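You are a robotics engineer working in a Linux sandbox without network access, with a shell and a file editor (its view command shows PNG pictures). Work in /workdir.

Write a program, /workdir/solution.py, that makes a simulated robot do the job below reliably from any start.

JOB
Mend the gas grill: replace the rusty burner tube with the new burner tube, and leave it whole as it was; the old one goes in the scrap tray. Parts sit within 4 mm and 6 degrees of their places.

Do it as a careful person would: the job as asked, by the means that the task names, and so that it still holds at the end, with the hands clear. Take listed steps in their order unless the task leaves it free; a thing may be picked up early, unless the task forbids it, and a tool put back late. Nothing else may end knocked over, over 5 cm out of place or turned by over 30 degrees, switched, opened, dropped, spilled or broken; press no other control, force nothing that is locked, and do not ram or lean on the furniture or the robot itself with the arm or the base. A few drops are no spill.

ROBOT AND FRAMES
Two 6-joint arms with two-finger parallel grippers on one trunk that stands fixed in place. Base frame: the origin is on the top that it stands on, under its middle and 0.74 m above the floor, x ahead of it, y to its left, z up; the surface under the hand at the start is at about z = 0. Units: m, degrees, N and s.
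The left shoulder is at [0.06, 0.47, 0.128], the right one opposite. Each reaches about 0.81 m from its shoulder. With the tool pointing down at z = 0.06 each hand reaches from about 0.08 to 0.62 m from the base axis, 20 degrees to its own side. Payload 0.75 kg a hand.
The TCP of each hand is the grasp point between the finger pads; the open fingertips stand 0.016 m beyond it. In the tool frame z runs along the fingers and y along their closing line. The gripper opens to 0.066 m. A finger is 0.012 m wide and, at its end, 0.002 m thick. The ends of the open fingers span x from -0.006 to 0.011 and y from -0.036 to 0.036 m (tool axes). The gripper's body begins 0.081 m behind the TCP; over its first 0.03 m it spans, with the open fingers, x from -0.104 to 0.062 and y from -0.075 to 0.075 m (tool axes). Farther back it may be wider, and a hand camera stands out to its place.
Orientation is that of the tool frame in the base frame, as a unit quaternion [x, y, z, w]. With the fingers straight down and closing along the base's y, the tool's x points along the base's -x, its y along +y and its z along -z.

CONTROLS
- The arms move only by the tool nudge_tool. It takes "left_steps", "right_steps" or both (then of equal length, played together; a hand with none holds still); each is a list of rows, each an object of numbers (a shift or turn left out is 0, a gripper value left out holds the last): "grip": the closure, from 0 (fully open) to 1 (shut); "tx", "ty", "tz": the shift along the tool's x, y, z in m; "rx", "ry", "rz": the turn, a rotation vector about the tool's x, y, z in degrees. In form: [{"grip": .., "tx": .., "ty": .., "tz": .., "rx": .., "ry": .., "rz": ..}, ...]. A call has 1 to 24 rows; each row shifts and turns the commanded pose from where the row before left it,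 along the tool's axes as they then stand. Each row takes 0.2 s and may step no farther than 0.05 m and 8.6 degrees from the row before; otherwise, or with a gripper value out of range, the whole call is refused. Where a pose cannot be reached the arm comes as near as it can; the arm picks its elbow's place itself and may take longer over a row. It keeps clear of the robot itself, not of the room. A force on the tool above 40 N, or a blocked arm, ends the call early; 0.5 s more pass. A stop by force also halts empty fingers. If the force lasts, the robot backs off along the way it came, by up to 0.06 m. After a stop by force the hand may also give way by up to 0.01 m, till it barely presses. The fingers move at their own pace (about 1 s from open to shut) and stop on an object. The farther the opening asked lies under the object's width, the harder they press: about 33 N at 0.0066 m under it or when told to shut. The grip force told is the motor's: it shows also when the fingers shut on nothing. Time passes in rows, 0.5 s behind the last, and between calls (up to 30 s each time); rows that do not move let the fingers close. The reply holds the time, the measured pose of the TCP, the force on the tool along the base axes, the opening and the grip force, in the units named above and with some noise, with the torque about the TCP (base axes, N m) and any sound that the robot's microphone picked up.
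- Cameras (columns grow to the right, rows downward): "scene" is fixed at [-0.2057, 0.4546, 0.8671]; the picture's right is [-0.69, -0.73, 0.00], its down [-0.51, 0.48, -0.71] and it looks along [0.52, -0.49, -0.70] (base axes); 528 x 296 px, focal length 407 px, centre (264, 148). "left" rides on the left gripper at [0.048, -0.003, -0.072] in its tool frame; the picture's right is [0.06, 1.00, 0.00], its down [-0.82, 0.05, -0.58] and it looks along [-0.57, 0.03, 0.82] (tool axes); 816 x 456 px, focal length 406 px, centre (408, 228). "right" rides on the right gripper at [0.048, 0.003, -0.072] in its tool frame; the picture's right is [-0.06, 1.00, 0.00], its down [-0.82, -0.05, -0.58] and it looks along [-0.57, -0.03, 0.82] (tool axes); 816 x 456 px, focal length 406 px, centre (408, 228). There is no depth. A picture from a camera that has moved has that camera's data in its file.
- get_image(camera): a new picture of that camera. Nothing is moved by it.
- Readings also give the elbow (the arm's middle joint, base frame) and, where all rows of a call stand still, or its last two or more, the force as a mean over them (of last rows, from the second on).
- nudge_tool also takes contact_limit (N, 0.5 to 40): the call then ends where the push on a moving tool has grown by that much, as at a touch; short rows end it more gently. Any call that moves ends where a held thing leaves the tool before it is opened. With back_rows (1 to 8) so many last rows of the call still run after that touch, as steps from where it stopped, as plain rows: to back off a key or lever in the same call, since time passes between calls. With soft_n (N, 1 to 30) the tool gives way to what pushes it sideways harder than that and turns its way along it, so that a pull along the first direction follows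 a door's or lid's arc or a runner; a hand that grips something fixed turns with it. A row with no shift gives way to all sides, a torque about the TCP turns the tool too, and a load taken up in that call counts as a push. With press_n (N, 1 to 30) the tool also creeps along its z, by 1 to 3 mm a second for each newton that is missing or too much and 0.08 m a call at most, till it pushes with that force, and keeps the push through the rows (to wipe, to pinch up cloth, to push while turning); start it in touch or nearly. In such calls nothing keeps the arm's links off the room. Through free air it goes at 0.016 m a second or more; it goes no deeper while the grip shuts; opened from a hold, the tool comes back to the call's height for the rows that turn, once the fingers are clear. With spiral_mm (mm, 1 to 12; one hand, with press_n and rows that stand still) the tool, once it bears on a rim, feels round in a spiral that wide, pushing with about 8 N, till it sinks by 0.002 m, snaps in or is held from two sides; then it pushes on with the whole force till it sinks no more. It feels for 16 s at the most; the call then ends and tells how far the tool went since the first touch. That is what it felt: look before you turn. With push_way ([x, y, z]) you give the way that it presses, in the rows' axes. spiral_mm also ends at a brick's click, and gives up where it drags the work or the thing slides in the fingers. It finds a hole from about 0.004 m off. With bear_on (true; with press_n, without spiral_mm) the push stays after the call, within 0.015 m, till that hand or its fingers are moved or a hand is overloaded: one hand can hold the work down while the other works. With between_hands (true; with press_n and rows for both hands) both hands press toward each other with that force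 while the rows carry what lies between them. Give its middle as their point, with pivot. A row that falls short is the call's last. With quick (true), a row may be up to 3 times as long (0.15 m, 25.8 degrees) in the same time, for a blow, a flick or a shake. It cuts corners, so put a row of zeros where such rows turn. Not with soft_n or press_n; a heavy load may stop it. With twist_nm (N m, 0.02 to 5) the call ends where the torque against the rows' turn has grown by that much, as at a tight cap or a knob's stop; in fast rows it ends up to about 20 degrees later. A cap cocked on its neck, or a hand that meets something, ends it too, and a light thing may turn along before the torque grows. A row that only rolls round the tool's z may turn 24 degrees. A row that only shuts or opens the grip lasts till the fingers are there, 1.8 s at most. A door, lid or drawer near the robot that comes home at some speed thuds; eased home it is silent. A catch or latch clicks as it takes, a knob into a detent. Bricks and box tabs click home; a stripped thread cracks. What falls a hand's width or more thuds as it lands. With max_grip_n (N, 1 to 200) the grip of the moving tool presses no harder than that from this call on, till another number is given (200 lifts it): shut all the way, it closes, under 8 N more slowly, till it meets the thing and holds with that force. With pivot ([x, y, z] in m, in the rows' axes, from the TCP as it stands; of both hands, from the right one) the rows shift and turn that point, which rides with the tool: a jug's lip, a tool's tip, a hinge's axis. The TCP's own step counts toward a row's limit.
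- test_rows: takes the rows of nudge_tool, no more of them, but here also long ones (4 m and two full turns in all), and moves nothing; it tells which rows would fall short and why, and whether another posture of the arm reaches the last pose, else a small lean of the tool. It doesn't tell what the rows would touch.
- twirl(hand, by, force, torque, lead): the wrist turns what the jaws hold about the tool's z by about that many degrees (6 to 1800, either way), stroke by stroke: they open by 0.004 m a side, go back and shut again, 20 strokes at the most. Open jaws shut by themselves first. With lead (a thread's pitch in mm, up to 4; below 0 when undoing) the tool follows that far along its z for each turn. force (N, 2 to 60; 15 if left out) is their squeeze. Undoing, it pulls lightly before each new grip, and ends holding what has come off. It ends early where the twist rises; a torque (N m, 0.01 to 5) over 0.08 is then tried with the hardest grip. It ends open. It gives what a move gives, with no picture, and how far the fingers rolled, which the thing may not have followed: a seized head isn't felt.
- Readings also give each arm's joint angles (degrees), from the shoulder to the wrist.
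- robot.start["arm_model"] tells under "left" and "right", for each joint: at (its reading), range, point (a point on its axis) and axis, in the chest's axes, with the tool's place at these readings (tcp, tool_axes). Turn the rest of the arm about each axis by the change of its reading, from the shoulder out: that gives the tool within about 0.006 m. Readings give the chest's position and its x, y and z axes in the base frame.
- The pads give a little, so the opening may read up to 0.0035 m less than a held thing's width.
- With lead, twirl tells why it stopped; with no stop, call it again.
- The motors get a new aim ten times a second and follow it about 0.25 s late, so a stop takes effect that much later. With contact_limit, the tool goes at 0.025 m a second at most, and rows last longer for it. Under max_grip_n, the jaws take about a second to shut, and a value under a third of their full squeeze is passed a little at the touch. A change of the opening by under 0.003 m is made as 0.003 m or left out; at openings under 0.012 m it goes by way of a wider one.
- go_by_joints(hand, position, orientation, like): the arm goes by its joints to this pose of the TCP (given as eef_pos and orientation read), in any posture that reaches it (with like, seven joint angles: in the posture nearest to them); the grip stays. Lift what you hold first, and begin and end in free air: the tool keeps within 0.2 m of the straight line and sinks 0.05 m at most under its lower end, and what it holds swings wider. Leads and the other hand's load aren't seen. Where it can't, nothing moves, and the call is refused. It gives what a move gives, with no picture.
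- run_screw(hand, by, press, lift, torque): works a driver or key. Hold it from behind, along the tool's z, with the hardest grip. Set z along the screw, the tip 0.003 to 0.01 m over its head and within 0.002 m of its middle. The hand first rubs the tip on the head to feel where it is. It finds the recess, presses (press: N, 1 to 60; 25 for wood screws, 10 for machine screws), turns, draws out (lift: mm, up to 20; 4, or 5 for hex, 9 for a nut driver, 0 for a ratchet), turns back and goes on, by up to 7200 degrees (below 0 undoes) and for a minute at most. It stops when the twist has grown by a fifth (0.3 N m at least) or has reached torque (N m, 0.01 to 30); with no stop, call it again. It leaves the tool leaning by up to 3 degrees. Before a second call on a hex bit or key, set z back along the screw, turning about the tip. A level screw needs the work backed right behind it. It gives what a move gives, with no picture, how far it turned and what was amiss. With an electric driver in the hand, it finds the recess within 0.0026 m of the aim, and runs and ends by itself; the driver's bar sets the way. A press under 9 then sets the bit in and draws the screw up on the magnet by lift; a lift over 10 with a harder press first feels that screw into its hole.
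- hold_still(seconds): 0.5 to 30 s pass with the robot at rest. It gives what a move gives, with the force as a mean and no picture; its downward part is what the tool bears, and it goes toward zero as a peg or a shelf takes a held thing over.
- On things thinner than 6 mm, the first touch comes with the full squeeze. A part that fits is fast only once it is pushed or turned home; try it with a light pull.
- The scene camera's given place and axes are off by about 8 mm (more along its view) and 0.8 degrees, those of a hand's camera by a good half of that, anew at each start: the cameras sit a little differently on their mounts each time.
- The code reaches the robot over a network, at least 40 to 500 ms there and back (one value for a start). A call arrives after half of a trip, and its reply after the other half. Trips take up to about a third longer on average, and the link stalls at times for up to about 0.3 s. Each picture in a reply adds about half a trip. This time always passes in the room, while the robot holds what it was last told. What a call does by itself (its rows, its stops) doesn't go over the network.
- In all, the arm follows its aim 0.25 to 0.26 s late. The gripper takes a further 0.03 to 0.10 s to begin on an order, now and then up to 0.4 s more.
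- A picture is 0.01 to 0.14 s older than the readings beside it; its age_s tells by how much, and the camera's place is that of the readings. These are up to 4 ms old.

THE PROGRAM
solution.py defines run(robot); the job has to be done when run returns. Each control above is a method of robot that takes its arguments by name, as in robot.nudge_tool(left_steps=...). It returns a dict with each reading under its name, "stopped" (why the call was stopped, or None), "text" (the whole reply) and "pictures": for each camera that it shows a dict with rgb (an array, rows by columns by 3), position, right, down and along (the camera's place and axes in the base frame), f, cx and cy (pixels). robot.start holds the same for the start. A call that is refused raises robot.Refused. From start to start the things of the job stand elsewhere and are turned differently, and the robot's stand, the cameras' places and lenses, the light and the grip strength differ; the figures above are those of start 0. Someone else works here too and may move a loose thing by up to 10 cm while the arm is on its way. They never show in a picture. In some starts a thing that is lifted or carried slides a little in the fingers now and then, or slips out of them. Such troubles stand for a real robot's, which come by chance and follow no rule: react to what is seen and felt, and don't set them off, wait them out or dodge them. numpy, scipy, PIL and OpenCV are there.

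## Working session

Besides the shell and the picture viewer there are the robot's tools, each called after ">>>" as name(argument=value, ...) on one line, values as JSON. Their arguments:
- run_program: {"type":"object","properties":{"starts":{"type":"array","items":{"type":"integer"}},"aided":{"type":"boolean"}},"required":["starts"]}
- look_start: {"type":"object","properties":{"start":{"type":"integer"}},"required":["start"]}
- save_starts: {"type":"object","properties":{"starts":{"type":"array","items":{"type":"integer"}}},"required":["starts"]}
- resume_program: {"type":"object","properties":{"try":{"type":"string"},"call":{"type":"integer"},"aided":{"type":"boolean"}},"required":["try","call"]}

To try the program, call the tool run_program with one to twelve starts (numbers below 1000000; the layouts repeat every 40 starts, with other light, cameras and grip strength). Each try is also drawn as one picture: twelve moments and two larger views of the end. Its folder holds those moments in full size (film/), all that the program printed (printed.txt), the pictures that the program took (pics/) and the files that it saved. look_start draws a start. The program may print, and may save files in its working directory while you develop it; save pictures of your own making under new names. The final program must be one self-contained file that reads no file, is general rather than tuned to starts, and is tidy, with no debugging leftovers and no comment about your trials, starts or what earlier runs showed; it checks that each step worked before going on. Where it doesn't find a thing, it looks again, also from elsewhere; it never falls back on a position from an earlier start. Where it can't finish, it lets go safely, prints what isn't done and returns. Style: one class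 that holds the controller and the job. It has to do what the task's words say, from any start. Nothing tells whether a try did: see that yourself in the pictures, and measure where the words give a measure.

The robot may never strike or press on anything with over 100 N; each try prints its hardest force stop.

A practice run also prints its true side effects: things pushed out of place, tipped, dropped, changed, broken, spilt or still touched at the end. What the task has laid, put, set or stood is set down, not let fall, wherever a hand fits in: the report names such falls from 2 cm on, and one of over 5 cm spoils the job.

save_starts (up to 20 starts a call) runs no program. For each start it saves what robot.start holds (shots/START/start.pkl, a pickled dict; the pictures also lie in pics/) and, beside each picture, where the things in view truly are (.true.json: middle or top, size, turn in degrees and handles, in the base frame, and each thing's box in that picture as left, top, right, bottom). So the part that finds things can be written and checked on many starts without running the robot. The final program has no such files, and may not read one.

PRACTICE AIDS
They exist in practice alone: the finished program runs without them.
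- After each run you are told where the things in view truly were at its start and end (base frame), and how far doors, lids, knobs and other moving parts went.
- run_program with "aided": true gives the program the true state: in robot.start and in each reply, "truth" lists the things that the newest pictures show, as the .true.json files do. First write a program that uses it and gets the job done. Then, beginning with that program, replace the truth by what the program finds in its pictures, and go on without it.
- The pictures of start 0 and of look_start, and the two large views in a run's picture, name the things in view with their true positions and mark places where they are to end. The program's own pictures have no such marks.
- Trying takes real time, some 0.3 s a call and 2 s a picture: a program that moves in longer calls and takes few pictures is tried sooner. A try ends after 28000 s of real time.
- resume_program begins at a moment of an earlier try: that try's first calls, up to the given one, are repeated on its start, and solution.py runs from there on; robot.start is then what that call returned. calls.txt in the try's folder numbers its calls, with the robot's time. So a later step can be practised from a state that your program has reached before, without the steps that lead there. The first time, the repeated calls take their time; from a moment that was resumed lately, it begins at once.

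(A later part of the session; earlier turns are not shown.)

```bash
cd /workdir; cat src/25_plan.py src/30_control.py
```

```text
# ---------------------------------------------------------------- planning

LONGEST_REACH = 0.599
WIDEST_WAIST = 75.7
CARRY_HEIGHT = 0.146
STRAIGHT_RISE = 0.03
LEANS = (0, 4, 8, 12, 16, 20)
IMPOSSIBLE = 30
HANDOVER_COST = 2.5
MOST_SKEW = 6
SEAT, TABLE, TRAY, ASIDE = "seat", "table", "tray", "aside"
MAP_CENTRE, MAP_HALF, MAP_CELL = np.array([0.3, 0.0]), 0.8, 0.005
MAP_SHAPE = (2 * round(MAP_HALF / MAP_CELL) + 1,) * 2
MAP_LEVELS = (0.034, 0.114, 0.134)
WORKSPACE = (shift(0.4), (0.45, 0.67, 1))


def wrist_of(arm, tools):
    return tools[..., :3, 3] - WRIST_TO_TCP * tools[..., :3, 2] - arm.shoulder


def spare_swing(arm, wrist):
    """How far the arm may still swing toward the trunk."""
    bearing = np.degrees(np.arctan2(wrist[..., 1], wrist[..., 0]))
    return WIDEST_WAIST + arm.side * (bearing + arm.offset[0])


def within_reach(arm, pose):
    """The pose, shifted on its level as far as the arm's length and the trunk demand."""
    wrist = wrist_of(arm, pose)
    radius = np.sqrt(max(LONGEST_REACH ** 2 - wrist[2] ** 2, 0.01))
    back = turn("z", arm.side * max(-spare_swing(arm, wrist), 0))[:2, :2]
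    return shift(*back @ wrist[:2] * min(radius / norm(wrist[:2]), 1) - wrist[:2]) @ pose


def polar(arm, point):
    """Bearing and level distance of a point from a shoulder."""
    x, y = np.asarray(point)[:2] - arm.shoulder[:2]
    return np.degrees(np.arctan2(y, x)), np.hypot(x, y)


def arc(arm, start, goal):
    """Poses that swing round the shoulder, drawing in and rising early, reaching out late."""
    q0, q1 = inverse(arm, start), inverse(arm, goal)
    spin = (q0[0] - q1[0]) + (q1[5] - q0[5])
    rest = goal[:3, :3] @ start[:3, :3].T @ turn("z", -spin)[:3, :3]
    spin += np.degrees(np.arctan2(rest[1, 0] - rest[0, 1], rest[0, 0] + rest[1, 1]))
    lean = to_vector(inv(turn("z", spin) @ start) @ goal)[3:]
    (b0, r0), (b1, r1) = polar(arm, start[:3, 3]), polar(arm, goal[:3, 3])
    z0, z1 = start[2, 3], goal[2, 3]
    inner, upper = min(r0, r1, 0.55 - 0.003 * min(abs(b1 - b0), 50)), max(z0, z1)
    length = np.radians(abs(b1 - b0)) * inner + 1.5 * (r0 + r1 - 2 * inner + abs(z1 - z0))
    count = 2 + int(max(length / 0.022, (abs(spin) + np.degrees(norm(lean))) / 4.2))
    poses = []
    for t in np.sin(np.arange(1, count) / count * np.pi / 2) ** 2:
        early, late = (1 - t) ** 3, t ** 3
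        pose = turn("z", t * spin) @ start @ from_vector(np.r_[0, 0, 0, t * lean])
        pose[:3, 3] = (flat(*arm.shoulder[:2], b0 + t * (b1 - b0))
                       @ shift(inner + early * (r0 - inner) + late * (r1 - inner), 0,
                               upper + early * (z0 - upper) + late * (z1 - upper)))[:3, 3]
        poses.append(within_reach(arm, pose))
    return np.array(poses + [goal])


def lifted(arm, part, poses, lean, rise=None):
    """The part on its way up from poses, by default at the height where it is carried.

    Once free of its seat it moves midway between the walls and leans, so that the wrist comes
    nearer to the shoulder.
    """
    top = np.maximum(CARRY_HEIGHT - poses[..., 2, 3], STRAIGHT_RISE + 0.01)
    rise = top if rise is None else np.minimum(rise, top)
    away = np.einsum("...i,...ij->...j", poses[..., :2, 3] - arm.shoulder[:2], poses[..., :2, :2])
    angle = lean * np.clip((rise - STRAIGHT_RISE) / (top - STRAIGHT_RISE), 0, 1) / norm(away, axis=-1)
    pitch, roll = np.clip(angle * away[..., 1], -10, 10), -angle * away[..., 0]
    dip = np.radians(part.size[1] * np.abs(pitch) + part.size[0] * np.abs(roll))
    middle = shift(0, np.interp(rise - STRAIGHT_RISE, (0, 0.02), (0, -part.offcentre)), part.size[2] / 2)
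    return (shift(z=rise + dip) @ poses @ middle @ turn("x", pitch) @ turn("y", roll)
            @ shift(z=-part.size[2] / 2))


def stretch(arm, tools):
    """A cost that rises as the arm straightens or nears the trunk, and steeply where it cannot go."""
    wrist = wrist_of(arm, tools)
    reach, spare = norm(wrist, axis=-1), spare_swing(arm, wrist)
    return (np.maximum(10 * reach - 5, 0) ** 2 + 3000 * np.maximum(reach - LONGEST_REACH, 0)
            + np.maximum(1 - spare / 3, 0) / 2 + 30 * np.maximum(-spare, 0))


def lift_costs(arm, part, poses, grasps):
    """For each lean, pose and grasp, what it costs to lift the part."""
    return np.array([stretch(arm, lifted(arm, part, poses, lean)[..., None, :, :] @ grasps) + lean / 25
                     for lean in LEANS])


def gripper_points(spread):
    """Points on the fingers, the camera and the underside of the gripper, in the tool's frame."""
    half = [(0.003, spread / 2 + 0.002, 0.016), (0.01, spread / 2 + 0.015, -0.015),
            (0, spread / 2 + 0.042, -0.05), (0.07, 0.022, -0.062), (0.062, 0.02, -0.081),
            (-0.104, 0.02, -0.081)] + [(x, 0.075, -0.077) for x in (-0.104, -0.05, 0.005, 0.062)]
    return np.vstack([half, np.array(half) * (1, -1, 1)])


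def map_cells(points):
    cells = np.round((points[..., :2] - MAP_CENTRE + MAP_HALF) / MAP_CELL).astype(np.int32)
    return np.clip(cells, 0, MAP_SHAPE[0] - 1)


def footprints(boxes, above=0.0):
    """A map of the table that is 1 under the boxes that stand taller than above."""
    covered = np.zeros(MAP_SHAPE, np.uint8)
    for pose, size in boxes:
        corners = apply(pose, box_corners(size))
        if corners[:, 2].max() > above:
            cv2.fillConvexPoly(covered, cv2.convexHull(map_cells(corners)), 1)
    return covered


def bare_table(views, boxes):
    """A map of the table between the boxes, and beyond them where a view shows its plain colour."""
    between = np.zeros(MAP_SHAPE, np.uint8)
    corners = [apply(pose, box_corners(np.add(size, 0.02))) for pose, size in boxes]
    cv2.fillConvexPoly(between, cv2.convexHull(map_cells(np.vstack(corners))), 1)
    x, y = np.meshgrid(*(np.linspace(c - MAP_HALF, c + MAP_HALF, MAP_SHAPE[0]) for c in MAP_CENTRE))
    bare, square = between.copy(), np.ones((5, 5))
    for view in views:
        for points in corners[len(ROBOT_BOXES):]:
            hide(view, points)
        rgb, shown = top_view(view, MAP_CENTRE, MAP_HALF, 0, MAP_CELL)
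        r, g, b = np.moveaxis(np.log(cv2.medianBlur(rgb, 3) + 8.0), -1, 0)
        colour = np.dstack([g / 0.45, (r - g) / 0.05, (b - g) / 0.05])
        shown &= np.hypot(x - view.pose[0, 3], y - view.pose[1, 3]) < 0.5
        surely = shown & ((between > 0) | (np.hypot(x - view.pose[0, 3], y - view.pose[1, 3]) < 0.2))
        if surely.sum() > 200:
            plain = shown & (np.abs(colour - np.median(colour[surely], axis=0)).max(-1) < 1)
            bare |= cv2.morphologyEx(plain.astype(np.uint8), cv2.MORPH_OPEN, square)
    bare = cv2.erode(cv2.morphologyEx(bare, cv2.MORPH_CLOSE, square), np.ones((9, 9)))
    return (bare | between) & footprints([WORKSPACE]) > 0


def crowding_map(boxes, bare):
    """For each level over the table, what it costs to be near the boxes or off the bare table."""
    doubtful = cv2.GaussianBlur(1 - bare.astype(np.float32), (0, 0), 0.015 / MAP_CELL)
    layers = []
    for level, weight in zip((0,) + MAP_LEVELS, (4, 2, 2, 1.5)):
        room = cv2.distanceTransform(1 - footprints(boxes, level), cv2.DIST_L2, 5) * MAP_CELL
        layers.append(np.interp(room, (0, 0.005, 0.012, 0.025, 0.05), (30, 6, 1.5, 0.4, 0))
                      + weight * doubtful ** 2)
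    return np.array(layers)


def crowding(costs, points):
    cells = map_cells(points)
    met = costs[np.searchsorted(MAP_LEVELS, points[..., 2]), cells[..., 1], cells[..., 0]]
    return met.max(-1) + met.mean(-1)


def effort(arm, part, poses, grasps, costs):
    """For each pose and grasp, what it costs to take or set the part there.

    costs is a crowding map, or None within the grill.
    """
    tools = poses[:, None] @ grasps
    q = inverse(arm, tools)
    beyond = np.maximum(JOINT_LOW + 8 - q, q - JOINT_HIGH + 8).clip(0)
    beyond[..., 2] *= q[..., 2] > 90
    total = (stretch(arm, raised(tools, STRAIGHT_RISE)) + beyond.sum(-1) + (q[..., 5] / 250) ** 2
             + lift_costs(arm, part, poses, grasps).min(0))
    if costs is None:
        return total + stretch(arm, tools)
    return total + crowding(costs, apply(tools, gripper_points(part.spread)))


def table_spots(part, arms, costs, count):
    """Roomy places for the part on the table that all these arms may reach, and their costs."""
    x, y = (a.ravel() for a in np.meshgrid(np.arange(0, 0.7, 0.015), np.arange(-0.7, 0.7, 0.015)))
    wrists = [wrist_of(arm, shift(x, y)) for arm in arms]
    radii = np.array([norm(wrist[:, :2], axis=1) for wrist in wrists])
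    spare = np.array([spare_swing(arm, wrist) for arm, wrist in zip(arms, wrists)])
    remote = (np.maximum(10 * radii - 5, 0) ** 2 + np.maximum(-spare / 6, 0) ** 2).sum(0)
    near = (radii.min(0) > 0.25) & (remote < 5)
    poses = (shift(x[near], y[near])[:, None] @ turn("z", np.arange(0, 360, 15))).reshape(-1, 4, 4)
    crowded = crowding(costs, apply(poses, part.outline))
    luck = 2.5 * np.random.default_rng(0).random(len(poses))
    best = np.argsort(crowded + remote[near].repeat(24) + luck)[:count]
    return poses[best], crowded[best]


def over(container, size, pose):
    """Whether the middle of a thing lies within the outline of a container."""
    return bool((np.abs((inv(container) @ pose)[:2, 3]) < size[:2]).all())


def best_lean(arm, part, pose, grasp):
    return LEANS[lift_costs(arm, part, pose, grasp[None]).argmin()]


def cheapest(arm, part, poses, grasps, total, costs, place):
    """Of the moves with the least total, the best one when its way through the air counts too."""
    ways = []
    for index in np.argsort(total, axis=None)[:120:8]:
        i, j = np.unravel_index(index, total.shape)
        if ways and total[i, j] > min(way.cost for way in ways):
            break
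        path = arc(arm, *(lifted(arm, part, pose, best_lean(arm, part, pose, grasps[j])) @ grasps[j]
                          for pose in (part.pose, poses[i])))
        points = np.vstack([gripper_points(part.width), apply(inv(grasps[j]), part.outline)])
        ways.append(SimpleNamespace(cost=total[i, j] + crowding(costs, apply(path, points)).max(),
                                    arm=arm, grasp=grasps[j], goal=poses[i], place=place))
    return min(ways, key=lambda way: way.cost)


# ---------------------------------------------------------------- the controller and the job

MIRROR = {"left": np.ones(6), "right": np.array([-1, 1, 1, -1, 1, -1])}
USUAL_PLAY = np.array([0.18, 0.8, 0.38, 0.13, 0.14, 0.12])
GRILL_VIEWS = ((0.30, 0, 5), (0.24, 60, 0), (0.25, -60, 0), (0.22, 0, 22),
               (0.27, 30, 10), (0.27, -30, 10), (0.22, 0, 0))
ROW_KEYS = ("tx", "ty", "tz", "rx", "ry", "rz")


class Lost(Exception):
    """The part is no longer in the fingers."""


class Stuck(Exception):
    """The job cannot go on."""


class GrillRepair:
    """Drives both arms through the repair, guided by the cameras."""

    def __init__(self, robot):
        self.robot = robot
        self.reply = robot.start
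        self.fresh = True
        self.arm = {}
        for arm in self.arms:
            eye = inv(read_pose(robot.start, arm)) @ make_view(robot.start["pictures"][arm]).pose
            arm = SimpleNamespace(
                stated_eye=eye, eye=eye, offset=np.zeros(6), lead=np.zeros(6), play=USUAL_PLAY.copy(),
                doubt=np.array([np.diag([p, 0.3 * p]) ** 2 for p in USUAL_PLAY]))
        self.grill, self.grill_seen = None, True
        self.bare = np.zeros(MAP_SHAPE, bool)
        self.tray = make_tray()
        self.grate, self.shield = make_grate(), make_shield()
        self.old, self.new = make_tube("rusty tube", RUST), make_tube("new tube", STEEL)
        self.parts = [self.grate, self.shield, self.old, self.new]
        self.todo = [(self.grate, TABLE), (self.shield, TABLE), (self.old, TRAY), (self.new, SEAT),
                     (self.shield, SEAT), (self.grate, SEAT)]

    # ------------------------------------------------------------ moving

    def joints(self, arm):
        return np.array(self.reply[arm.name + "_joint angles"])[[0, 1, 3, 4, 5, 6]] * MIRROR[arm]

    def tool(self, arm):
        """Where the TCP truly is."""
        return forward(arm, inverse(arm, read_pose(self.reply, arm)) + arm.offset)

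    def opening(self, arm):
        return self.reply[arm.name + "_opening"]

    def take_in(self, reply):
        """Keep a reply; what a joint has moved by is no longer lead of its command."""
        before = {hand: self.joints(arm) for arm in self.arms}
        self.reply, self.fresh = reply, True
        for arm in self.arms:
            arm.lead -= self.joints(arm) - before[arm]

    def refresh(self):
        if not self.fresh:
            self.take_in(self.robot.hold_still(seconds=0.5))

    def follow(self, arm, poses, touching=False):
        """Lead the TCP through true poses; return whether the move ran to its end.

        Friction makes each joint trail its command by its play, so the command leads by as
        much. Lead and play are estimated from the free moves.
        """
        self.refresh()
        arm, start = arm, self.joints(arm)
        aims, side, mark = [start + arm.lead], np.zeros(6), start
        for q in inverse(arm, np.array(poses)) - arm.offset:
            moves = np.abs(q - mark) > 0.07
            side, mark = np.where(moves, np.sign(q - mark), side), np.where(moves, q, mark)
            aims.append(q + np.where(side, side * arm.play, 0.7 * np.clip(arm.lead, -arm.play, arm.play)))
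        commanded = list(forward(arm, np.array(aims + aims[-1:])))
        rows = []
        for a, b in zip(commanded, commanded[1:]):
            v = to_vector(inv(a) @ b)
            parts = 1 + int(max(norm(v[:3]) / 0.045, norm(v[3:]) / 0.14))
            steps = [from_vector(v * k / parts) for k in range(parts + 1)]
            for c, d in zip(steps, steps[1:]):
                v = to_vector(inv(c) @ d)
                rows.append(dict(zip(ROW_KEYS, np.r_[v[:3], np.degrees(v[3:])].tolist())))
        arm.lead = aims[-1] - start
        for batch in np.array_split(rows, 1 + (len(rows) - 1) // 24):
            self.take_in(self.robot.nudge_tool(**{arm.name + "_steps": list(batch)}))
            if self.reply["stopped"] or "short" in self.reply["text"]:
                arm.lead[:] = 0
                arm.doubt[:, 0, 0] = 1
                return False
        if not touching:
            self.learn_play(arm, side, self.joints(arm) - start)
        return True

    @staticmethod
    def learn_play(arm, side, travelled):
        """A Kalman step for each joint: one that has been moving leads by just its play."""
        for j, doubt in enumerate(arm.doubt):
            doubt += np.diag([0.03 ** 2 + (0.02 * np.abs(travelled).max()) ** 2, 0.01 ** 2])
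            if side[j] * travelled[j] > 0.15 or side[j] * arm.lead[j] > arm.play[j]:
                slope = np.array([1, -side[j]])
                gain = doubt @ slope / (slope @ doubt @ slope + 0.15 ** 2)
                change = gain * (arm.lead[j] - side[j] * arm.play[j])
                arm.lead[j] -= change[0]
                arm.play[j] = np.clip(arm.play[j] - change[1], 0.4 * USUAL_PLAY[j], 1.6 * USUAL_PLAY[j])
                doubt -= np.outer(gain, slope @ doubt)

    def glide(self, arm, goal, step=0.004, touching=False):
        """Go to goal in a straight line."""
        self.refresh()
        start = self.tool(arm)
        v = to_vector(inv(start) @ goal)
        count = 2 + int(max(norm(v[:3]) / step, np.degrees(norm(v[3:])) / 3))
        return self.follow(arm, [start @ from_vector(v * k / count) for k in range(1, count + 1)],
                           touching)

    def settle(self, arm, goal, level=0.0007, height=0.0015):
        """Glide to goal and correct until the TCP is within the given distances of it."""
        for _ in range(6):
            if not self.glide(arm, goal):
                return False
            miss = self.tool(arm)[:3, 3] - goal[:3, 3]
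            if norm(miss[:2]) < level and abs(miss[2]) < height and gap(self.tool(arm), goal)[1] < 0.5:
                break
        return True

    def swing(self, arm, goal):
        self.refresh()
        return self.follow(arm, arc(arm, self.tool(arm), goal))

    def set_opening(self, arm, opening):
        row = {"grip": float(np.clip(1 - opening / FULL_OPENING, 0, 1))}
        self.take_in(self.robot.nudge_tool(**{arm.name + "_steps": [row]}))

    def fold(self, arm, bearing=0.0, pitch=0.0):
        """Draw the arm in, high over the table; bearing counts toward the other arm."""
        goal = (flat(*arm.shoulder[:2], -bearing * arm.side)
                @ shift(0.22, 0, 0.29) @ pointing_down(0, pitch))
        distance, angle = gap(self.tool(arm), goal)
        if distance > 0.03 or angle > 8:
            self.swing(arm, goal)

    def make_room(self, arm):
        self.fold(HANDS[1 - HANDS.index(arm)])

    # ------------------------------------------------------------ looking

    def look(self, camera):
        """A new picture, with the camera's true pose and with the fingers marked as hidden."""
        view = make_view(self.robot.get_image(camera=camera)["pictures"][camera])
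        view.camera, self.fresh = camera, False
        if camera in HANDS:
            view.joints = inverse(camera, view.pose @ inv(self.arm[camera].stated_eye))
            self.place_view(view)
            hide_fingers(view, self.opening(camera))
        return view

    def look_at(self, arm, target, height, around=0.0, pitch=0.0):
        self.make_room(arm)
        self.swing(arm, self.viewpoint(arm, np.array(target), height, around, pitch))
        return self.look(arm)

    def place_view(self, view):
        view.tool = forward(view.camera, view.joints + self.arm[view.camera].offset)
        view.pose = view.tool @ self.arm[view.camera].eye

    @staticmethod
    def viewpoint(arm, target, height, around, pitch):
        """A TCP pose at the given height whose camera has the target before it."""
        ahead = (height + 0.072 - target[2]) * np.tan(np.radians(27 + pitch)) - 0.048
        bearing, radius = polar(arm, target)
        place = flat(*target[:2], bearing + around) @ shift(-min(ahead, radius - 0.2), 0, height)
        for _ in range(3):
            x, y = target[:2] - place[:2, 3]
            facing = np.degrees(np.arctan2(y, x)) if ahead < radius - 0.2 else bearing + around
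            place = within_reach(arm, shift(*place[:3, 3]) @ pointing_down(facing, pitch))
        return place

    # ------------------------------------------------------------ calibrating

    def find_own_fingers(self, arm):
        """Learn from the outline of its fingers how a camera sits on the hand."""
        arm = arm
        for bearing, pitch in ((0, -12), (25, -12), (-20, -12), (50, -12), (0, 5)):
            self.fold(arm, bearing, pitch)
            view = self.look(arm)
            view.hidden[:] = 0
            result = best_fit(view, finger_edges(self.opening(arm)), view.tool, view.pose,
                              (0.004, 0.004, 0.005, 0.4, 0.4, 0.4), (30, 15, 8, 4, 3), 12)
            if result.share > 0.7:
                arm.eye = inv(result.pose) @ view.pose
                return
        raise Stuck(f"the {hand} camera does not make out its own fingers")

    def spy_grill(self):
        """A rough place of the grill, from the scene camera or else from a hand's."""
        view = self.look("scene")
        poses = scan(view, WHOLE_GRILL[::3], 0, np.array([0.35, 0.0]), 0.4, np.arange(-180, 0, 3), 4,
                     cell=0.004, slack=0)
        result = max((fit(view, WHOLE_GRILL, p, p, (0.01, 0.01, 0.008, 0.8, 0.8, 3), (3, 2, 2))
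                      for p in poses), key=lambda r: r.merit)
        if result.share > 0.3:
            return flattened(result.pose)
        for y in (0.1, -0.1, 0.35, -0.35):
            view = self.look_at(nearer_hand(y), (0.35, y, RIM[2]), 0.3)
            pose = sight_grill(view, WHOLE_GRILL, flat(0.35, y, -90))
            if pose is not None:
                return flattened(pose)
        raise Stuck("the grill is nowhere to be seen")

    def solve_calibration(self, sightings, eyes):
        """Fit joint offsets, camera mounts and the grill's place; return each sighting's miss."""
        scale = np.r_[[0.001] * 3, np.radians([0.25] * 3)]
        mount = np.r_[[0.0007] * 3, np.radians([0.25] * 3)]

        def misses(v):
            grill = flat(*v[24:])
            return np.array([
                to_vector(inv(grill @ inv(seen)) @ forward(arm, q + v[12 * i:12 * i + 6])
                          @ eyes[arm] @ from_vector(v[12 * i + 6:12 * i + 12] * mount)) / scale
                for arm, q, seen in sightings for i in [HANDS.index(arm)]])

        prior = np.tile([1 / 3] * 6 + [1] * 6, 2)
        v = least_squares(lambda v: np.r_[misses(v).ravel(), v[:24] * prior],
                          np.r_[np.zeros(24), self.grill[:2, 3], yaw_of(self.grill)]).x
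        for arm, values in zip(HANDS, v[:24].reshape(2, 12)):
            arm.offset = values[:6]
            arm.eye = eyes[arm] @ from_vector(values[6:] * mount)
        self.grill = flat(*v[24:])
        return norm(misses(v), axis=1)

    def calibrate(self):
        """Look at the grill from several sides with each hand, to learn the joints' errors."""
        for arm in self.arms:
            self.find_own_fingers(arm)
        eyes = {hand: arm.eye for arm in self.arms}
        self.grill = self.spy_grill()
        views, sightings = [], []
        for arm in self.arms:
            count = 0
            for height, around, pitch in GRILL_VIEWS:
                view = self.look_at(arm, raised(self.grill, RIM[2])[:3, 3], height, around, pitch)
                pose = sight_grill(view, WHOLE_GRILL, self.grill)
                if pose is not None:
                    self.grill = self.grill if views else flattened(pose)
                    views.append(view)
                    sightings.append((arm, view.joints, inv(view.pose) @ pose))
                    self.solve_calibration(sightings, eyes)
                    count += 1
                if count == 4:
                    break
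            if count < 2:
                raise Stuck(f"the {hand} camera does not make out the grill")
        for view in views:
            self.place_view(view)
        return views
```

```bash
cd /workdir; cat src/35_find.py src/40_choose.py src/45_job.py src/50_run.py
```

```text
    # ------------------------------------------------------------ finding things

    def survey(self, views):
        """Find the rusty side of the grill, the tray, the new tube and the bare table."""
        rust = [sum(rustiness(view, self.grill @ turn("z", yaw) @ self.old.seat).sum() for view in views)
                for yaw in (0, 180)]
        if max(rust) < 2 * min(rust) + 20:
            raise Stuck("no burner tube stands out as the rusty one")
        self.grill = self.grill @ turn("z", 180 * np.argmax(rust))
        for part in (self.grate, self.shield, self.old):
            part.pose, part.seen = self.grill @ part.seat, True
        around = []
        for arm in reversed(HANDS):
            self.make_room(arm)
            for bearing in (65, 25, -15):
                self.fold(arm, bearing, 6)
                around.append(self.look(arm))
        for thing in (self.tray, self.new):
            if not any(self.recognise(view, thing, (view.tool @ shift(-0.13, 0, 0.29))[:3, 3], 0.3)
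                       for view in around):
                self.search(thing)
        self.bare = bare_table(views + around, self.boxes())

    def in_grill(self, pose):
        return over(self.grill, RIM, pose)

    def looks_right(self, view, thing, result):
        """Whether a fit is good, and shows that very thing rather than its like."""
        if result.share < 0.6 or result.hits < 38:
            return False
        if thing is self.tray:
            return share_of(yellowness(view, result.pose)) > 0.5
        if over(self.grill @ shift(x=-HALF_PITCH), (0.01, 0.12), result.pose):
            return False
        if thing is self.old or thing is self.new:
            return (len(colours_at(view, apply(result.pose, TUBE_ENDS))) > 0
                    and (share_of(rustiness(view, result.pose)) > 0.4) == (thing is self.old))
        return True

    def recognise(self, view, thing, centre, half):
        """Find a thing in a view, up to half from centre; keep its pose and tell if it was there."""
        beside = SimpleNamespace(**{**vars(view), "hidden": view.hidden.copy()})
        hide(beside, apply(self.grill, box_corners(GRILL_BOXES[0])))
        poses, levels = [] if thing.pose is None else [thing.pose], [0]
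        if thing is not self.tray and norm(centre[:2] - self.grill[:2, 3]) < 0.25:
            poses += list(self.grill @ thing.seat @ turn("z", (0, 180)))
            levels += [thing.seat[2, 3], RIM[2]]
        for z in levels:
            poses += guess_poses(view if z else beside, thing, z, centre, half)
            results = [track(view if self.in_grill(pose) else beside, thing, pose, pose,
                             (0.003, 0.003, 0.003, 1.5, 2, 1.5)) for pose in poses]
            poses, results = [], [result for result in results if self.looks_right(view, thing, result)]
            thing.seen = bool(results)
            if thing.seen:
                pose = max(results, key=lambda result: result.merit).pose
                thing.pose = pose if thing.pose is None else alike(thing, pose, thing.pose)
                break
        return thing.seen

    def search(self, thing):
        """Look for a thing where it was last, round about there, and then all over the table."""
        places = [(x, y, 0) for y, x in product((-0.15, -0.4, 0.15, 0.4), (0.4, 0.2))]
        if thing.pose is not None:
            x, y = thing.pose[:2, 3]
            places = [(x, y, 0), (x, y, 55), (x, y, -55)] + places
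        for x, y, around in places:
            target = np.array([x, y, 0.1 * self.in_grill(shift(x, y))])
            if self.recognise(self.look_at(nearer_hand(y), target, 0.24, around), thing, target, 0.2):
                return
        raise Stuck(f"the {thing.name} is nowhere to be seen")

    def search_grill(self):
        """Look whether the grill has been shifted; what lies in it has gone along."""
        for height, around, pitch in GRILL_VIEWS:
            view = self.look_at(nearer_hand(self.grill[1, 3]), raised(self.grill, RIM[2])[:3, 3],
                                height, around, pitch)
            pose = sight_grill(view, OTHER_HALF, self.grill)
            if pose is not None:
                pose = flattened(pose @ shift(z=RIM[2]))
                if np.greater(gap(pose, self.grill), (0.003, 0.7)).any():
                    for part in self.parts:
                        if self.in_grill(part.pose):
                            part.pose = pose @ inv(self.grill) @ part.pose
                    self.grill = pose
                self.grill_seen = True
                return
        raise Stuck("the grill is no longer to be seen")

    def grill_stays(self, view):
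        """Whether what shows of the grill past a held part is where it should be."""
        result = best_fit(view, OTHER_HALF, self.grill, raised(self.grill, RIM[2]),
                          (0.002, 0.002, 0.002, 0.4, 0.4, 0.5), reaches_for(view, view.tool, 0.004), 5)
        return result.share > 0.2

    def tray_stays(self, view):
        """Whether what shows of the tray past a held part is where it should be."""
        pose = self.tray.pose
        result = track(view, self.tray, pose, pose, (0.003, 0.003, 0.002, 1, 1, 1.5))
        return result.share > 0.4 and (~yellowness(view, result.pose)).sum() < 8

    def see_in_hand(self, part):
        """Measure how the part lies in the fingers; return the view, with the part as hidden."""
        view = self.look(part.way.arm)
        result = track_in_hand(view, part)
        part.seen = result.share > 0.6
        if part.seen:
            hold(part, inv(view.tool) @ result.pose)
        part.pose = view.tool @ part.held
        for solid in part.solids:
            hide(view, apply(part.pose, solid))
        return view

    # ------------------------------------------------------------ choosing a way

    def boxes(self, *leave_out, fittings=True):
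        """What stands on the table, each thing as poses and sizes of boxes."""
        things = [thing for thing in self.parts + [self.tray]
                  if thing.pose is not None and not any(thing is other for other in leave_out)]
        return (ROBOT_BOXES + [(self.grill, size) for size in GRILL_BOXES[:None if fittings else 1]]
                + [(thing.pose, thing.size) for thing in things])

    def surroundings(self, part, pose):
        """The crowding map for a hand that works on the part at pose; None within the grill."""
        if self.in_grill(pose):
            return None
        in_tray = over(self.tray.pose, self.tray.size, pose)
        return crowding_map(self.boxes(part, self.tray if in_tray else None), self.bare)

    def efforts(self, arm, part, poses):
        """For poses that lie near each other and all grasps, what it costs to take or set the part."""
        costs = self.surroundings(part, poses[0])
        total = effort(arm, part, poses, part.grasps, costs)
        if costs is None:
            return total + IMPOSSIBLE * ~part.narrow
        cells = map_cells(apply(poses, part.outline))
        roofed = footprints([(self.grill, size) for size in GRILL_BOXES])[cells[..., 1], cells[..., 0]]
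        return total + IMPOSSIBLE * roofed.any(-1)[:, None]

    def parking(self, arm, part, costs, count):
        """Places on the table and their costs; those ahead of the shoulder are out of the way."""
        poses, crowded = table_spots(part, [arm], costs, count)
        x, y = (poses[:, :2, 3] - arm.shoulder[:2]).T
        return poses, crowded + 4 * np.maximum(np.abs(y) - 0.05, 0) + 3 * np.maximum(x - 0.3, 0)

    def goals(self, arm, part, place, costs):
        """Poses that put the part in its place, and their costs for each grasp."""
        if place == TABLE:
            poses, extra = self.parking(arm, part, costs, 1000)
            return poses, effort(arm, part, poses, part.grasps, costs) + extra[:, None]
        if place == SEAT:
            poses = self.grill @ part.seat @ turn("z", part.turns)
            return poses, self.efforts(arm, part, poses)
        x, askew, yaw = np.array(list(product((-0.02, 0, 0.02), (-6, 0, 6), (0, 180)))).T
        poses = flattened(self.tray.pose) @ shift(x, 0, 0.004) @ turn("z", askew + yaw)
        return poses, self.efforts(arm, part, poses) + ((x / 0.02) ** 2 + (askew / 8) ** 2)[:, None]

    def plan(self, part, place):
        """The next move of the part: straight to its place, or to where it can be taken anew."""
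        costs = crowding_map(self.boxes(part), self.bare)
        takes, sets, ways = {}, {}, []
        for arm in self.arms:
            takes[arm.name] = (self.efforts(arm, part, part.pose[None])[0] + part.awkward
                               + part.shunned[arm.name])
            poses, sets[arm.name] = self.goals(arm, part, place, costs)
            ways.append(cheapest(arm, part, poses, part.grasps, takes[arm.name] + sets[arm.name],
                                 costs, place))
        easiest = min(take.min() for take in takes.values())
        if easiest > 4 and abs(part.pose[2, 3]) < 0.01 and not self.lies_at(part, TRAY):
            drag = self.plan_drag(part)
            if drag.cost + HANDOVER_COST < easiest:
                return drag
        for first, second in product(self.arms, self.arms):
            onward = sets[second.name].min(0) + part.awkward + part.shunned[second.name] + HANDOVER_COST
            if takes[first.name].min() + onward.min() + 1 < min(way.cost for way in ways):
                poses, extra = table_spots(part, (first, second), costs, 1500)
                extra += (effort(second, part, poses, part.grasps, costs) + onward).min(1)
                total = (takes[first.name] + effort(first, part, poses, part.grasps, costs)
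                         + extra[:, None])
                ways.append(cheapest(first, part, poses, part.grasps, total, costs, TABLE))
        return min(ways, key=lambda way: way.cost)

    def plan_drag(self, part):
        """A grasp anywhere on the part, to slide it over the table to where it can be lifted."""
        costs = crowding_map(self.boxes(part), self.bare)
        x, y = np.array([(x, y) for x, y in product(np.arange(-5, 6) * 0.02, repeat=2)
                         if 0.01 < np.hypot(x, y) < 0.11]).T
        poses = shift(x, y) @ part.pose
        extra = np.min([effort(arm, part, poses, part.grasps, costs) + part.awkward
                        + part.shunned[arm.name] for arm in self.arms], axis=(0, 2))
        extra += (crowding(costs, apply(poses, part.outline)) + 10 * np.hypot(x, y)
                  + crowding(crowding_map(self.boxes(part, fittings=False), self.bare),
                             apply(shift(x / 2, y / 2) @ part.pose, part.outline)) / 4)
        awkward = np.resize(part.awkward, len(part.drags)) / 2 + 10 * norm(part.drags[:, :2, 3], axis=1)
        ways = []
        for arm in self.arms:
            total = effort(arm, part, np.array([part.pose, *poses]), part.drags, costs)
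            total = (total[0] + total[1:]) / 2 + awkward + extra[:, None]
            i, j = np.unravel_index(total.argmin(), total.shape)
            ways.append(SimpleNamespace(cost=total[i, j], arm=arm, grasp=part.drags[j], goal=poses[i],
                                        place=ASIDE))
        return min(ways, key=lambda way: way.cost)

    def plan_retreat(self, part):
        """A way to the table for a part that is in the hand already."""
        arm, grasps = part.way.arm, part.way.grasp[None]
        costs = crowding_map(self.boxes(part), self.bare)
        poses, extra = self.parking(arm, part, costs, 20000)
        total = effort(arm, part, poses, grasps, costs) + extra[:, None]
        return cheapest(arm, part, poses, grasps, total, costs, TABLE)

    @staticmethod
    def shun(part):
        """Make the grasp that has failed, and those like it, dearer for that arm."""
        part.shunned[part.way.arm.name] += [2.0 * (gap(grasp, part.way.grasp)[1] < 10)
                                            for grasp in part.grasps]

    # ------------------------------------------------------------ taking a part

    @staticmethod
    def shaft(part, pose, grasp, start=None, end=None):
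        """TCP poses that move the part from start to end above pose; None is the carrying height."""
        top = max(CARRY_HEIGHT - pose[2, 3], STRAIGHT_RISE + 0.01)
        start, end = (top if rise is None else rise for rise in (start, end))
        steps = np.sin(np.linspace(0, np.pi / 2, 4 + int(abs(end - start) / 0.007))[1:]) ** 2
        lean = best_lean(part.way.hand, part, pose, grasp)
        return lifted(part.way.hand, part, pose, lean, start + steps * (end - start)) @ grasp

    def above(self, part, pose, grasp):
        return self.shaft(part, pose, grasp)[-1]

    def withdraw(self, part):
        """Stop pressing, open the fingers just clear of the part and draw them up."""
        hand = part.way.hand
        self.glide(hand, self.tool(hand), touching=True)
        self.set_opening(hand, part.spread)
        part.held = None
        self.follow(hand, self.shaft(part, part.pose, inv(part.pose) @ self.tool(hand), 0))
        self.set_opening(hand, FULL_OPENING)

    def grip(self, part):
        """From above the part, bring the fingers round it and shut them; tell if they hold it."""
        hand, grasp = part.way.hand, part.way.grasp
        self.set_opening(hand, part.spread)
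        if not self.follow(hand, self.shaft(part, part.pose, grasp, None, STRAIGHT_RISE)):
            return False
        view = self.look(hand)
        result = track(view, part, part.pose, part.pose, (0.002, 0.002, 0.002, 0.7, 1, 0.7), True)
        part.seen = self.looks_right(view, part, result) and gap(part.pose, result.pose)[0] < 0.012
        if not part.seen:
            return False
        part.pose = result.pose
        if not (self.settle(hand, raised(part.pose, STRAIGHT_RISE - 0.005) @ grasp, 0.0015, 0.004)
                and self.settle(hand, part.pose @ grasp, 0.001, 0.0012)
                and gap(self.tool(hand), part.pose @ grasp)[0] < 0.004):
            return False
        hold(part, inv(self.tool(hand)) @ part.pose)
        self.set_opening(hand, 0)
        return abs(self.opening(hand) - part.width) < 0.004

    def pick(self, part):
        """Take the part up to the carrying height; return whether that worked."""
        hand, before = part.way.hand, part.pose
        self.make_room(hand)
        self.swing(hand, self.above(part, before, part.way.grasp))
        if not (self.recognise(self.look(hand), part, before[:3, 3], 0.12)
                and np.less(gap(before, part.pose), (0.015, 8)).all()):
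            self.grill_seen &= not self.in_grill(before)
            return False
        part.lay = part.pose
        if not self.grip(part):
            self.shun(part)
            self.withdraw(part)
            return False
        self.see_in_hand(part)
        part.lay = lying = part.pose
        if part.untouched and sits(part, self.grill @ part.seat, 0.004, 0.0055):
            for user in (self.old, self.new) if part is self.old else (part,):
                user.seat = inv(self.grill) @ lying
        part.untouched = False
        if not self.in_grill(lying) and self.way_out(part).any():
            lying = shift(*self.way_out(part) + (0, 0, 0.004)) @ lying
            self.glide(hand, lying @ inv(part.held), touching=True)
        self.carry(part, self.shaft(part, lying, inv(part.held), 0))
        self.see_in_hand(part)
        self.settle(hand, self.above(part, lying, part.aloft), 0.003, 0.003)
        self.check_hold(part)
        return True

    def check_hold(self, part):
        if self.opening(part.way.hand) < 0.3 * part.width:
            raise Lost

    def carry(self, part, poses, touching=False):
        arrived = self.follow(part.way.hand, poses, touching)
        self.check_hold(part)
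        return arrived

    # ------------------------------------------------------------ putting a part down

    def bring_over(self, part, goal):
        hand = part.way.hand
        self.carry(part, arc(hand, self.tool(hand), self.above(part, goal, part.aloft)))
        return self.see_in_hand(part)

    def set_down(self, part, goal):
        """Lower the part onto the table or into the tray; return whether it got there."""
        hand = part.way.hand
        self.carry(part, self.shaft(part, goal, part.aloft, None, 0.015))
        self.see_in_hand(part)
        self.glide(hand, raised(goal, -0.003) @ part.grasp, 0.003, touching=True)
        part.pose = self.tool(hand) @ inv(part.grasp)
        return part.pose[2, 3] < goal[2, 3] + 0.012

    def tip_in(self, part, goal):
        """Dip a corner of the part into its pocket, push it to the walls there and lay it flat."""
        hand = part.way.hand
        side = np.sign((inv(goal) @ shift(*SHOULDER[hand]))[:2, 3])
        corner = shift(*side * part.size[:2])

        def tipped(push, tip, rise):
            return (goal @ shift(*side * push, rise) @ corner @ turn("y", 3.3 * tip * side[0])
                    @ turn("x", -2.3 * tip * side[1]) @ inv(corner) @ part.grasp)

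        self.settle(hand, tipped(-0.0035, 1, part.entry), 0.001, 0.002)
        self.settle(hand, tipped(-0.0035, 1, 0.003), 0.001, 0.0012)
        self.carry(part, [tipped(push, 1, 0.003) for push in np.linspace(-0.002, 0.003, 4)]
                   + [tipped(0.0025, tip, 0.004 * tip - 0.001) for tip in np.linspace(1, 0, 6)], True)

    def fit_grate(self, part, goal):
        """Tip the part into its pocket; if an edge stays up on a wall, try farther downhill."""
        aim = goal
        for _ in range(4):
            self.tip_in(part, aim)
            self.see_in_hand(part)
            if part.seen and sits(part, goal, 0.0035, 0.009):
                return True
            downhill = part.pose[:3, 2] * (1, 1, 0)
            aim = shift(*0.003 * downhill / max(norm(downhill), 0.03)) @ aim
            self.glide(part.way.hand, raised(self.tool(part.way.hand), STRAIGHT_RISE))
            self.see_in_hand(part)
            if not part.seen or part.skew > MOST_SKEW:
                break
        return False

    def fit_in(self, part, goal):
        """Lower the part onto its supports, feeling round for them; return whether it sits."""
        hand = part.way.hand
        for x, y in ((0, 0), (0, 0.002), (0, -0.002), (0.002, 0), (-0.002, 0)):
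            if not self.settle(hand, goal @ shift(x, y, part.entry) @ part.grasp, 0.0007, 0.002):
                break
            self.glide(hand, goal @ shift(x, y, -0.003) @ part.grasp, 0.002, touching=True)
            self.see_in_hand(part)
            if part.seen and sits(part, goal, 0.003, 0.004):
                return True
            circle = [shift(0.003 * np.cos(a), 0.003 * np.sin(a)) for a in np.linspace(0, 4 * np.pi, 19)]
            self.carry(part, raised(goal, -0.004) @ np.array(circle + [shift()] * 2) @ part.grasp, True)
            self.see_in_hand(part)
            if part.seen and sits(part, goal, 0.003, 0.004):
                return True
            self.glide(hand, raised(self.tool(hand), STRAIGHT_RISE))
            self.see_in_hand(part)
            if not part.seen or part.skew > MOST_SKEW:
                break
        return False

    def seat(self, part, goal):
        """From above its seat, lower the part into it; return whether it sits."""
        self.settle(part.way.hand, self.above(part, goal, part.aloft), 0.001, 0.003)
        self.carry(part, self.shaft(part, goal, part.aloft, None, STRAIGHT_RISE))
        self.see_in_hand(part)
        return (part.seen and part.skew < MOST_SKEW
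                and (self.fit_grate if part is self.grate else self.fit_in)(part, goal))

    def put(self, part):
        """Carry the held part to the goal of its way and leave it there, or else on the table."""
        for _ in range(4):
            way = part.way
            view = self.bring_over(part, way.goal)
            if way.place == SEAT:
                arrived = self.grill_seen = (self.grill_stays(view) and part.skew < MOST_SKEW
                                             and self.seat(part, way.goal))
            elif way.place == TRAY:
                arrived = self.tray.seen = self.tray_stays(view) and self.set_down(part, way.goal)
            else:
                arrived = self.set_down(part, way.goal)
                self.bare &= footprints([] if arrived else [(way.goal, part.size)]) == 0
            if arrived:
                self.withdraw(part)
                return
            self.shun(part)
            part.pose = self.tool(way.hand) @ inv(part.grasp)
            if part.pose[2, 3] < CARRY_HEIGHT - 0.01:
                self.carry(part, self.shaft(part, part.pose, part.grasp, 0))
            part.way = self.plan(part, TABLE)
        raise Stuck(f"the {part.name} cannot be set down")

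    # ------------------------------------------------------------ the job

    def lies_at(self, part, place):
        if place == SEAT:
            return sits(part, self.grill @ part.seat, 0.0035, 0.0055)
        if place == TRAY:
            return all(over(self.tray.pose, self.tray.size, shift(*corner))
                       for corner in apply(part.pose, part.corners)) and part.pose[2, 3] < 0.012
        return part.pose[2, 3] < 0.02 and not self.in_grill(part.pose)

    def move(self, part):
        """Take the part along its way, and look where it has got to."""
        hand = part.way.hand
        try:
            if not self.pick(part):
                return
            self.put(part)
        except Lost:
            part.pose = self.tool(hand) @ inv(part.grasp)
            self.withdraw(part)
            if norm(part.pose[:2, 3] - part.lay[:2, 3]) < 0.03:
                part.pose = part.lay
        self.recognise(self.look(hand), part, part.pose[:3, 3], 0.12)
        self.tray.seen &= not over(self.tray.pose, self.tray.size, part.pose)

    def bring(self, part, place):
        """Move a part until it is seen to lie in its place."""
        for _ in range(12):
            if not self.grill_seen:
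                self.search_grill()
            for thing in (self.tray, part):
                if not thing.seen:
                    self.search(thing)
            if self.lies_at(part, place):
                return
            part.way = self.plan(part, place)
            if part.way.cost > IMPOSSIBLE:
                raise Stuck(f"no arm can bring the {part.name} to the {place}")
            self.move(part)
        raise Stuck(f"the {part.name} does not get to the {place}")

    def mend(self):
        for hand in HANDS:
            self.fold(hand)
        self.survey(self.calibrate())
        while self.todo:
            part, place = self.todo[0]
            if place == TRAY and self.in_grill(part.pose) and self.plan(part, TRAY).cost > 7:
                # The way to the tray is cramped; there is more room once the new tube is in.
                self.todo[:2] = (part, TABLE), self.todo[1], (part, TRAY)
            else:
                self.bring(part, place)
                self.todo.pop(0)

    def stand_clear(self):
        """Put back what a hand still holds, and draw both arms in."""
        for part in self.parts:
            if part.held is not None:
                with suppress(Lost):
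                    self.bring_over(part, part.lay)
                    self.set_down(part, part.lay)
                self.withdraw(part)
        for hand in HANDS:
            self.fold(hand)


def run(robot):
    job = GrillRepair(robot)
    try:
        job.mend()
    except (Stuck, robot.Refused, np.linalg.LinAlgError) as trouble:
        print(f"Stopped: {trouble}.")
        print("Not done:", ", ".join(f"{part.name} to the {place}" for part, place in job.todo))
    job.stand_clear()
```

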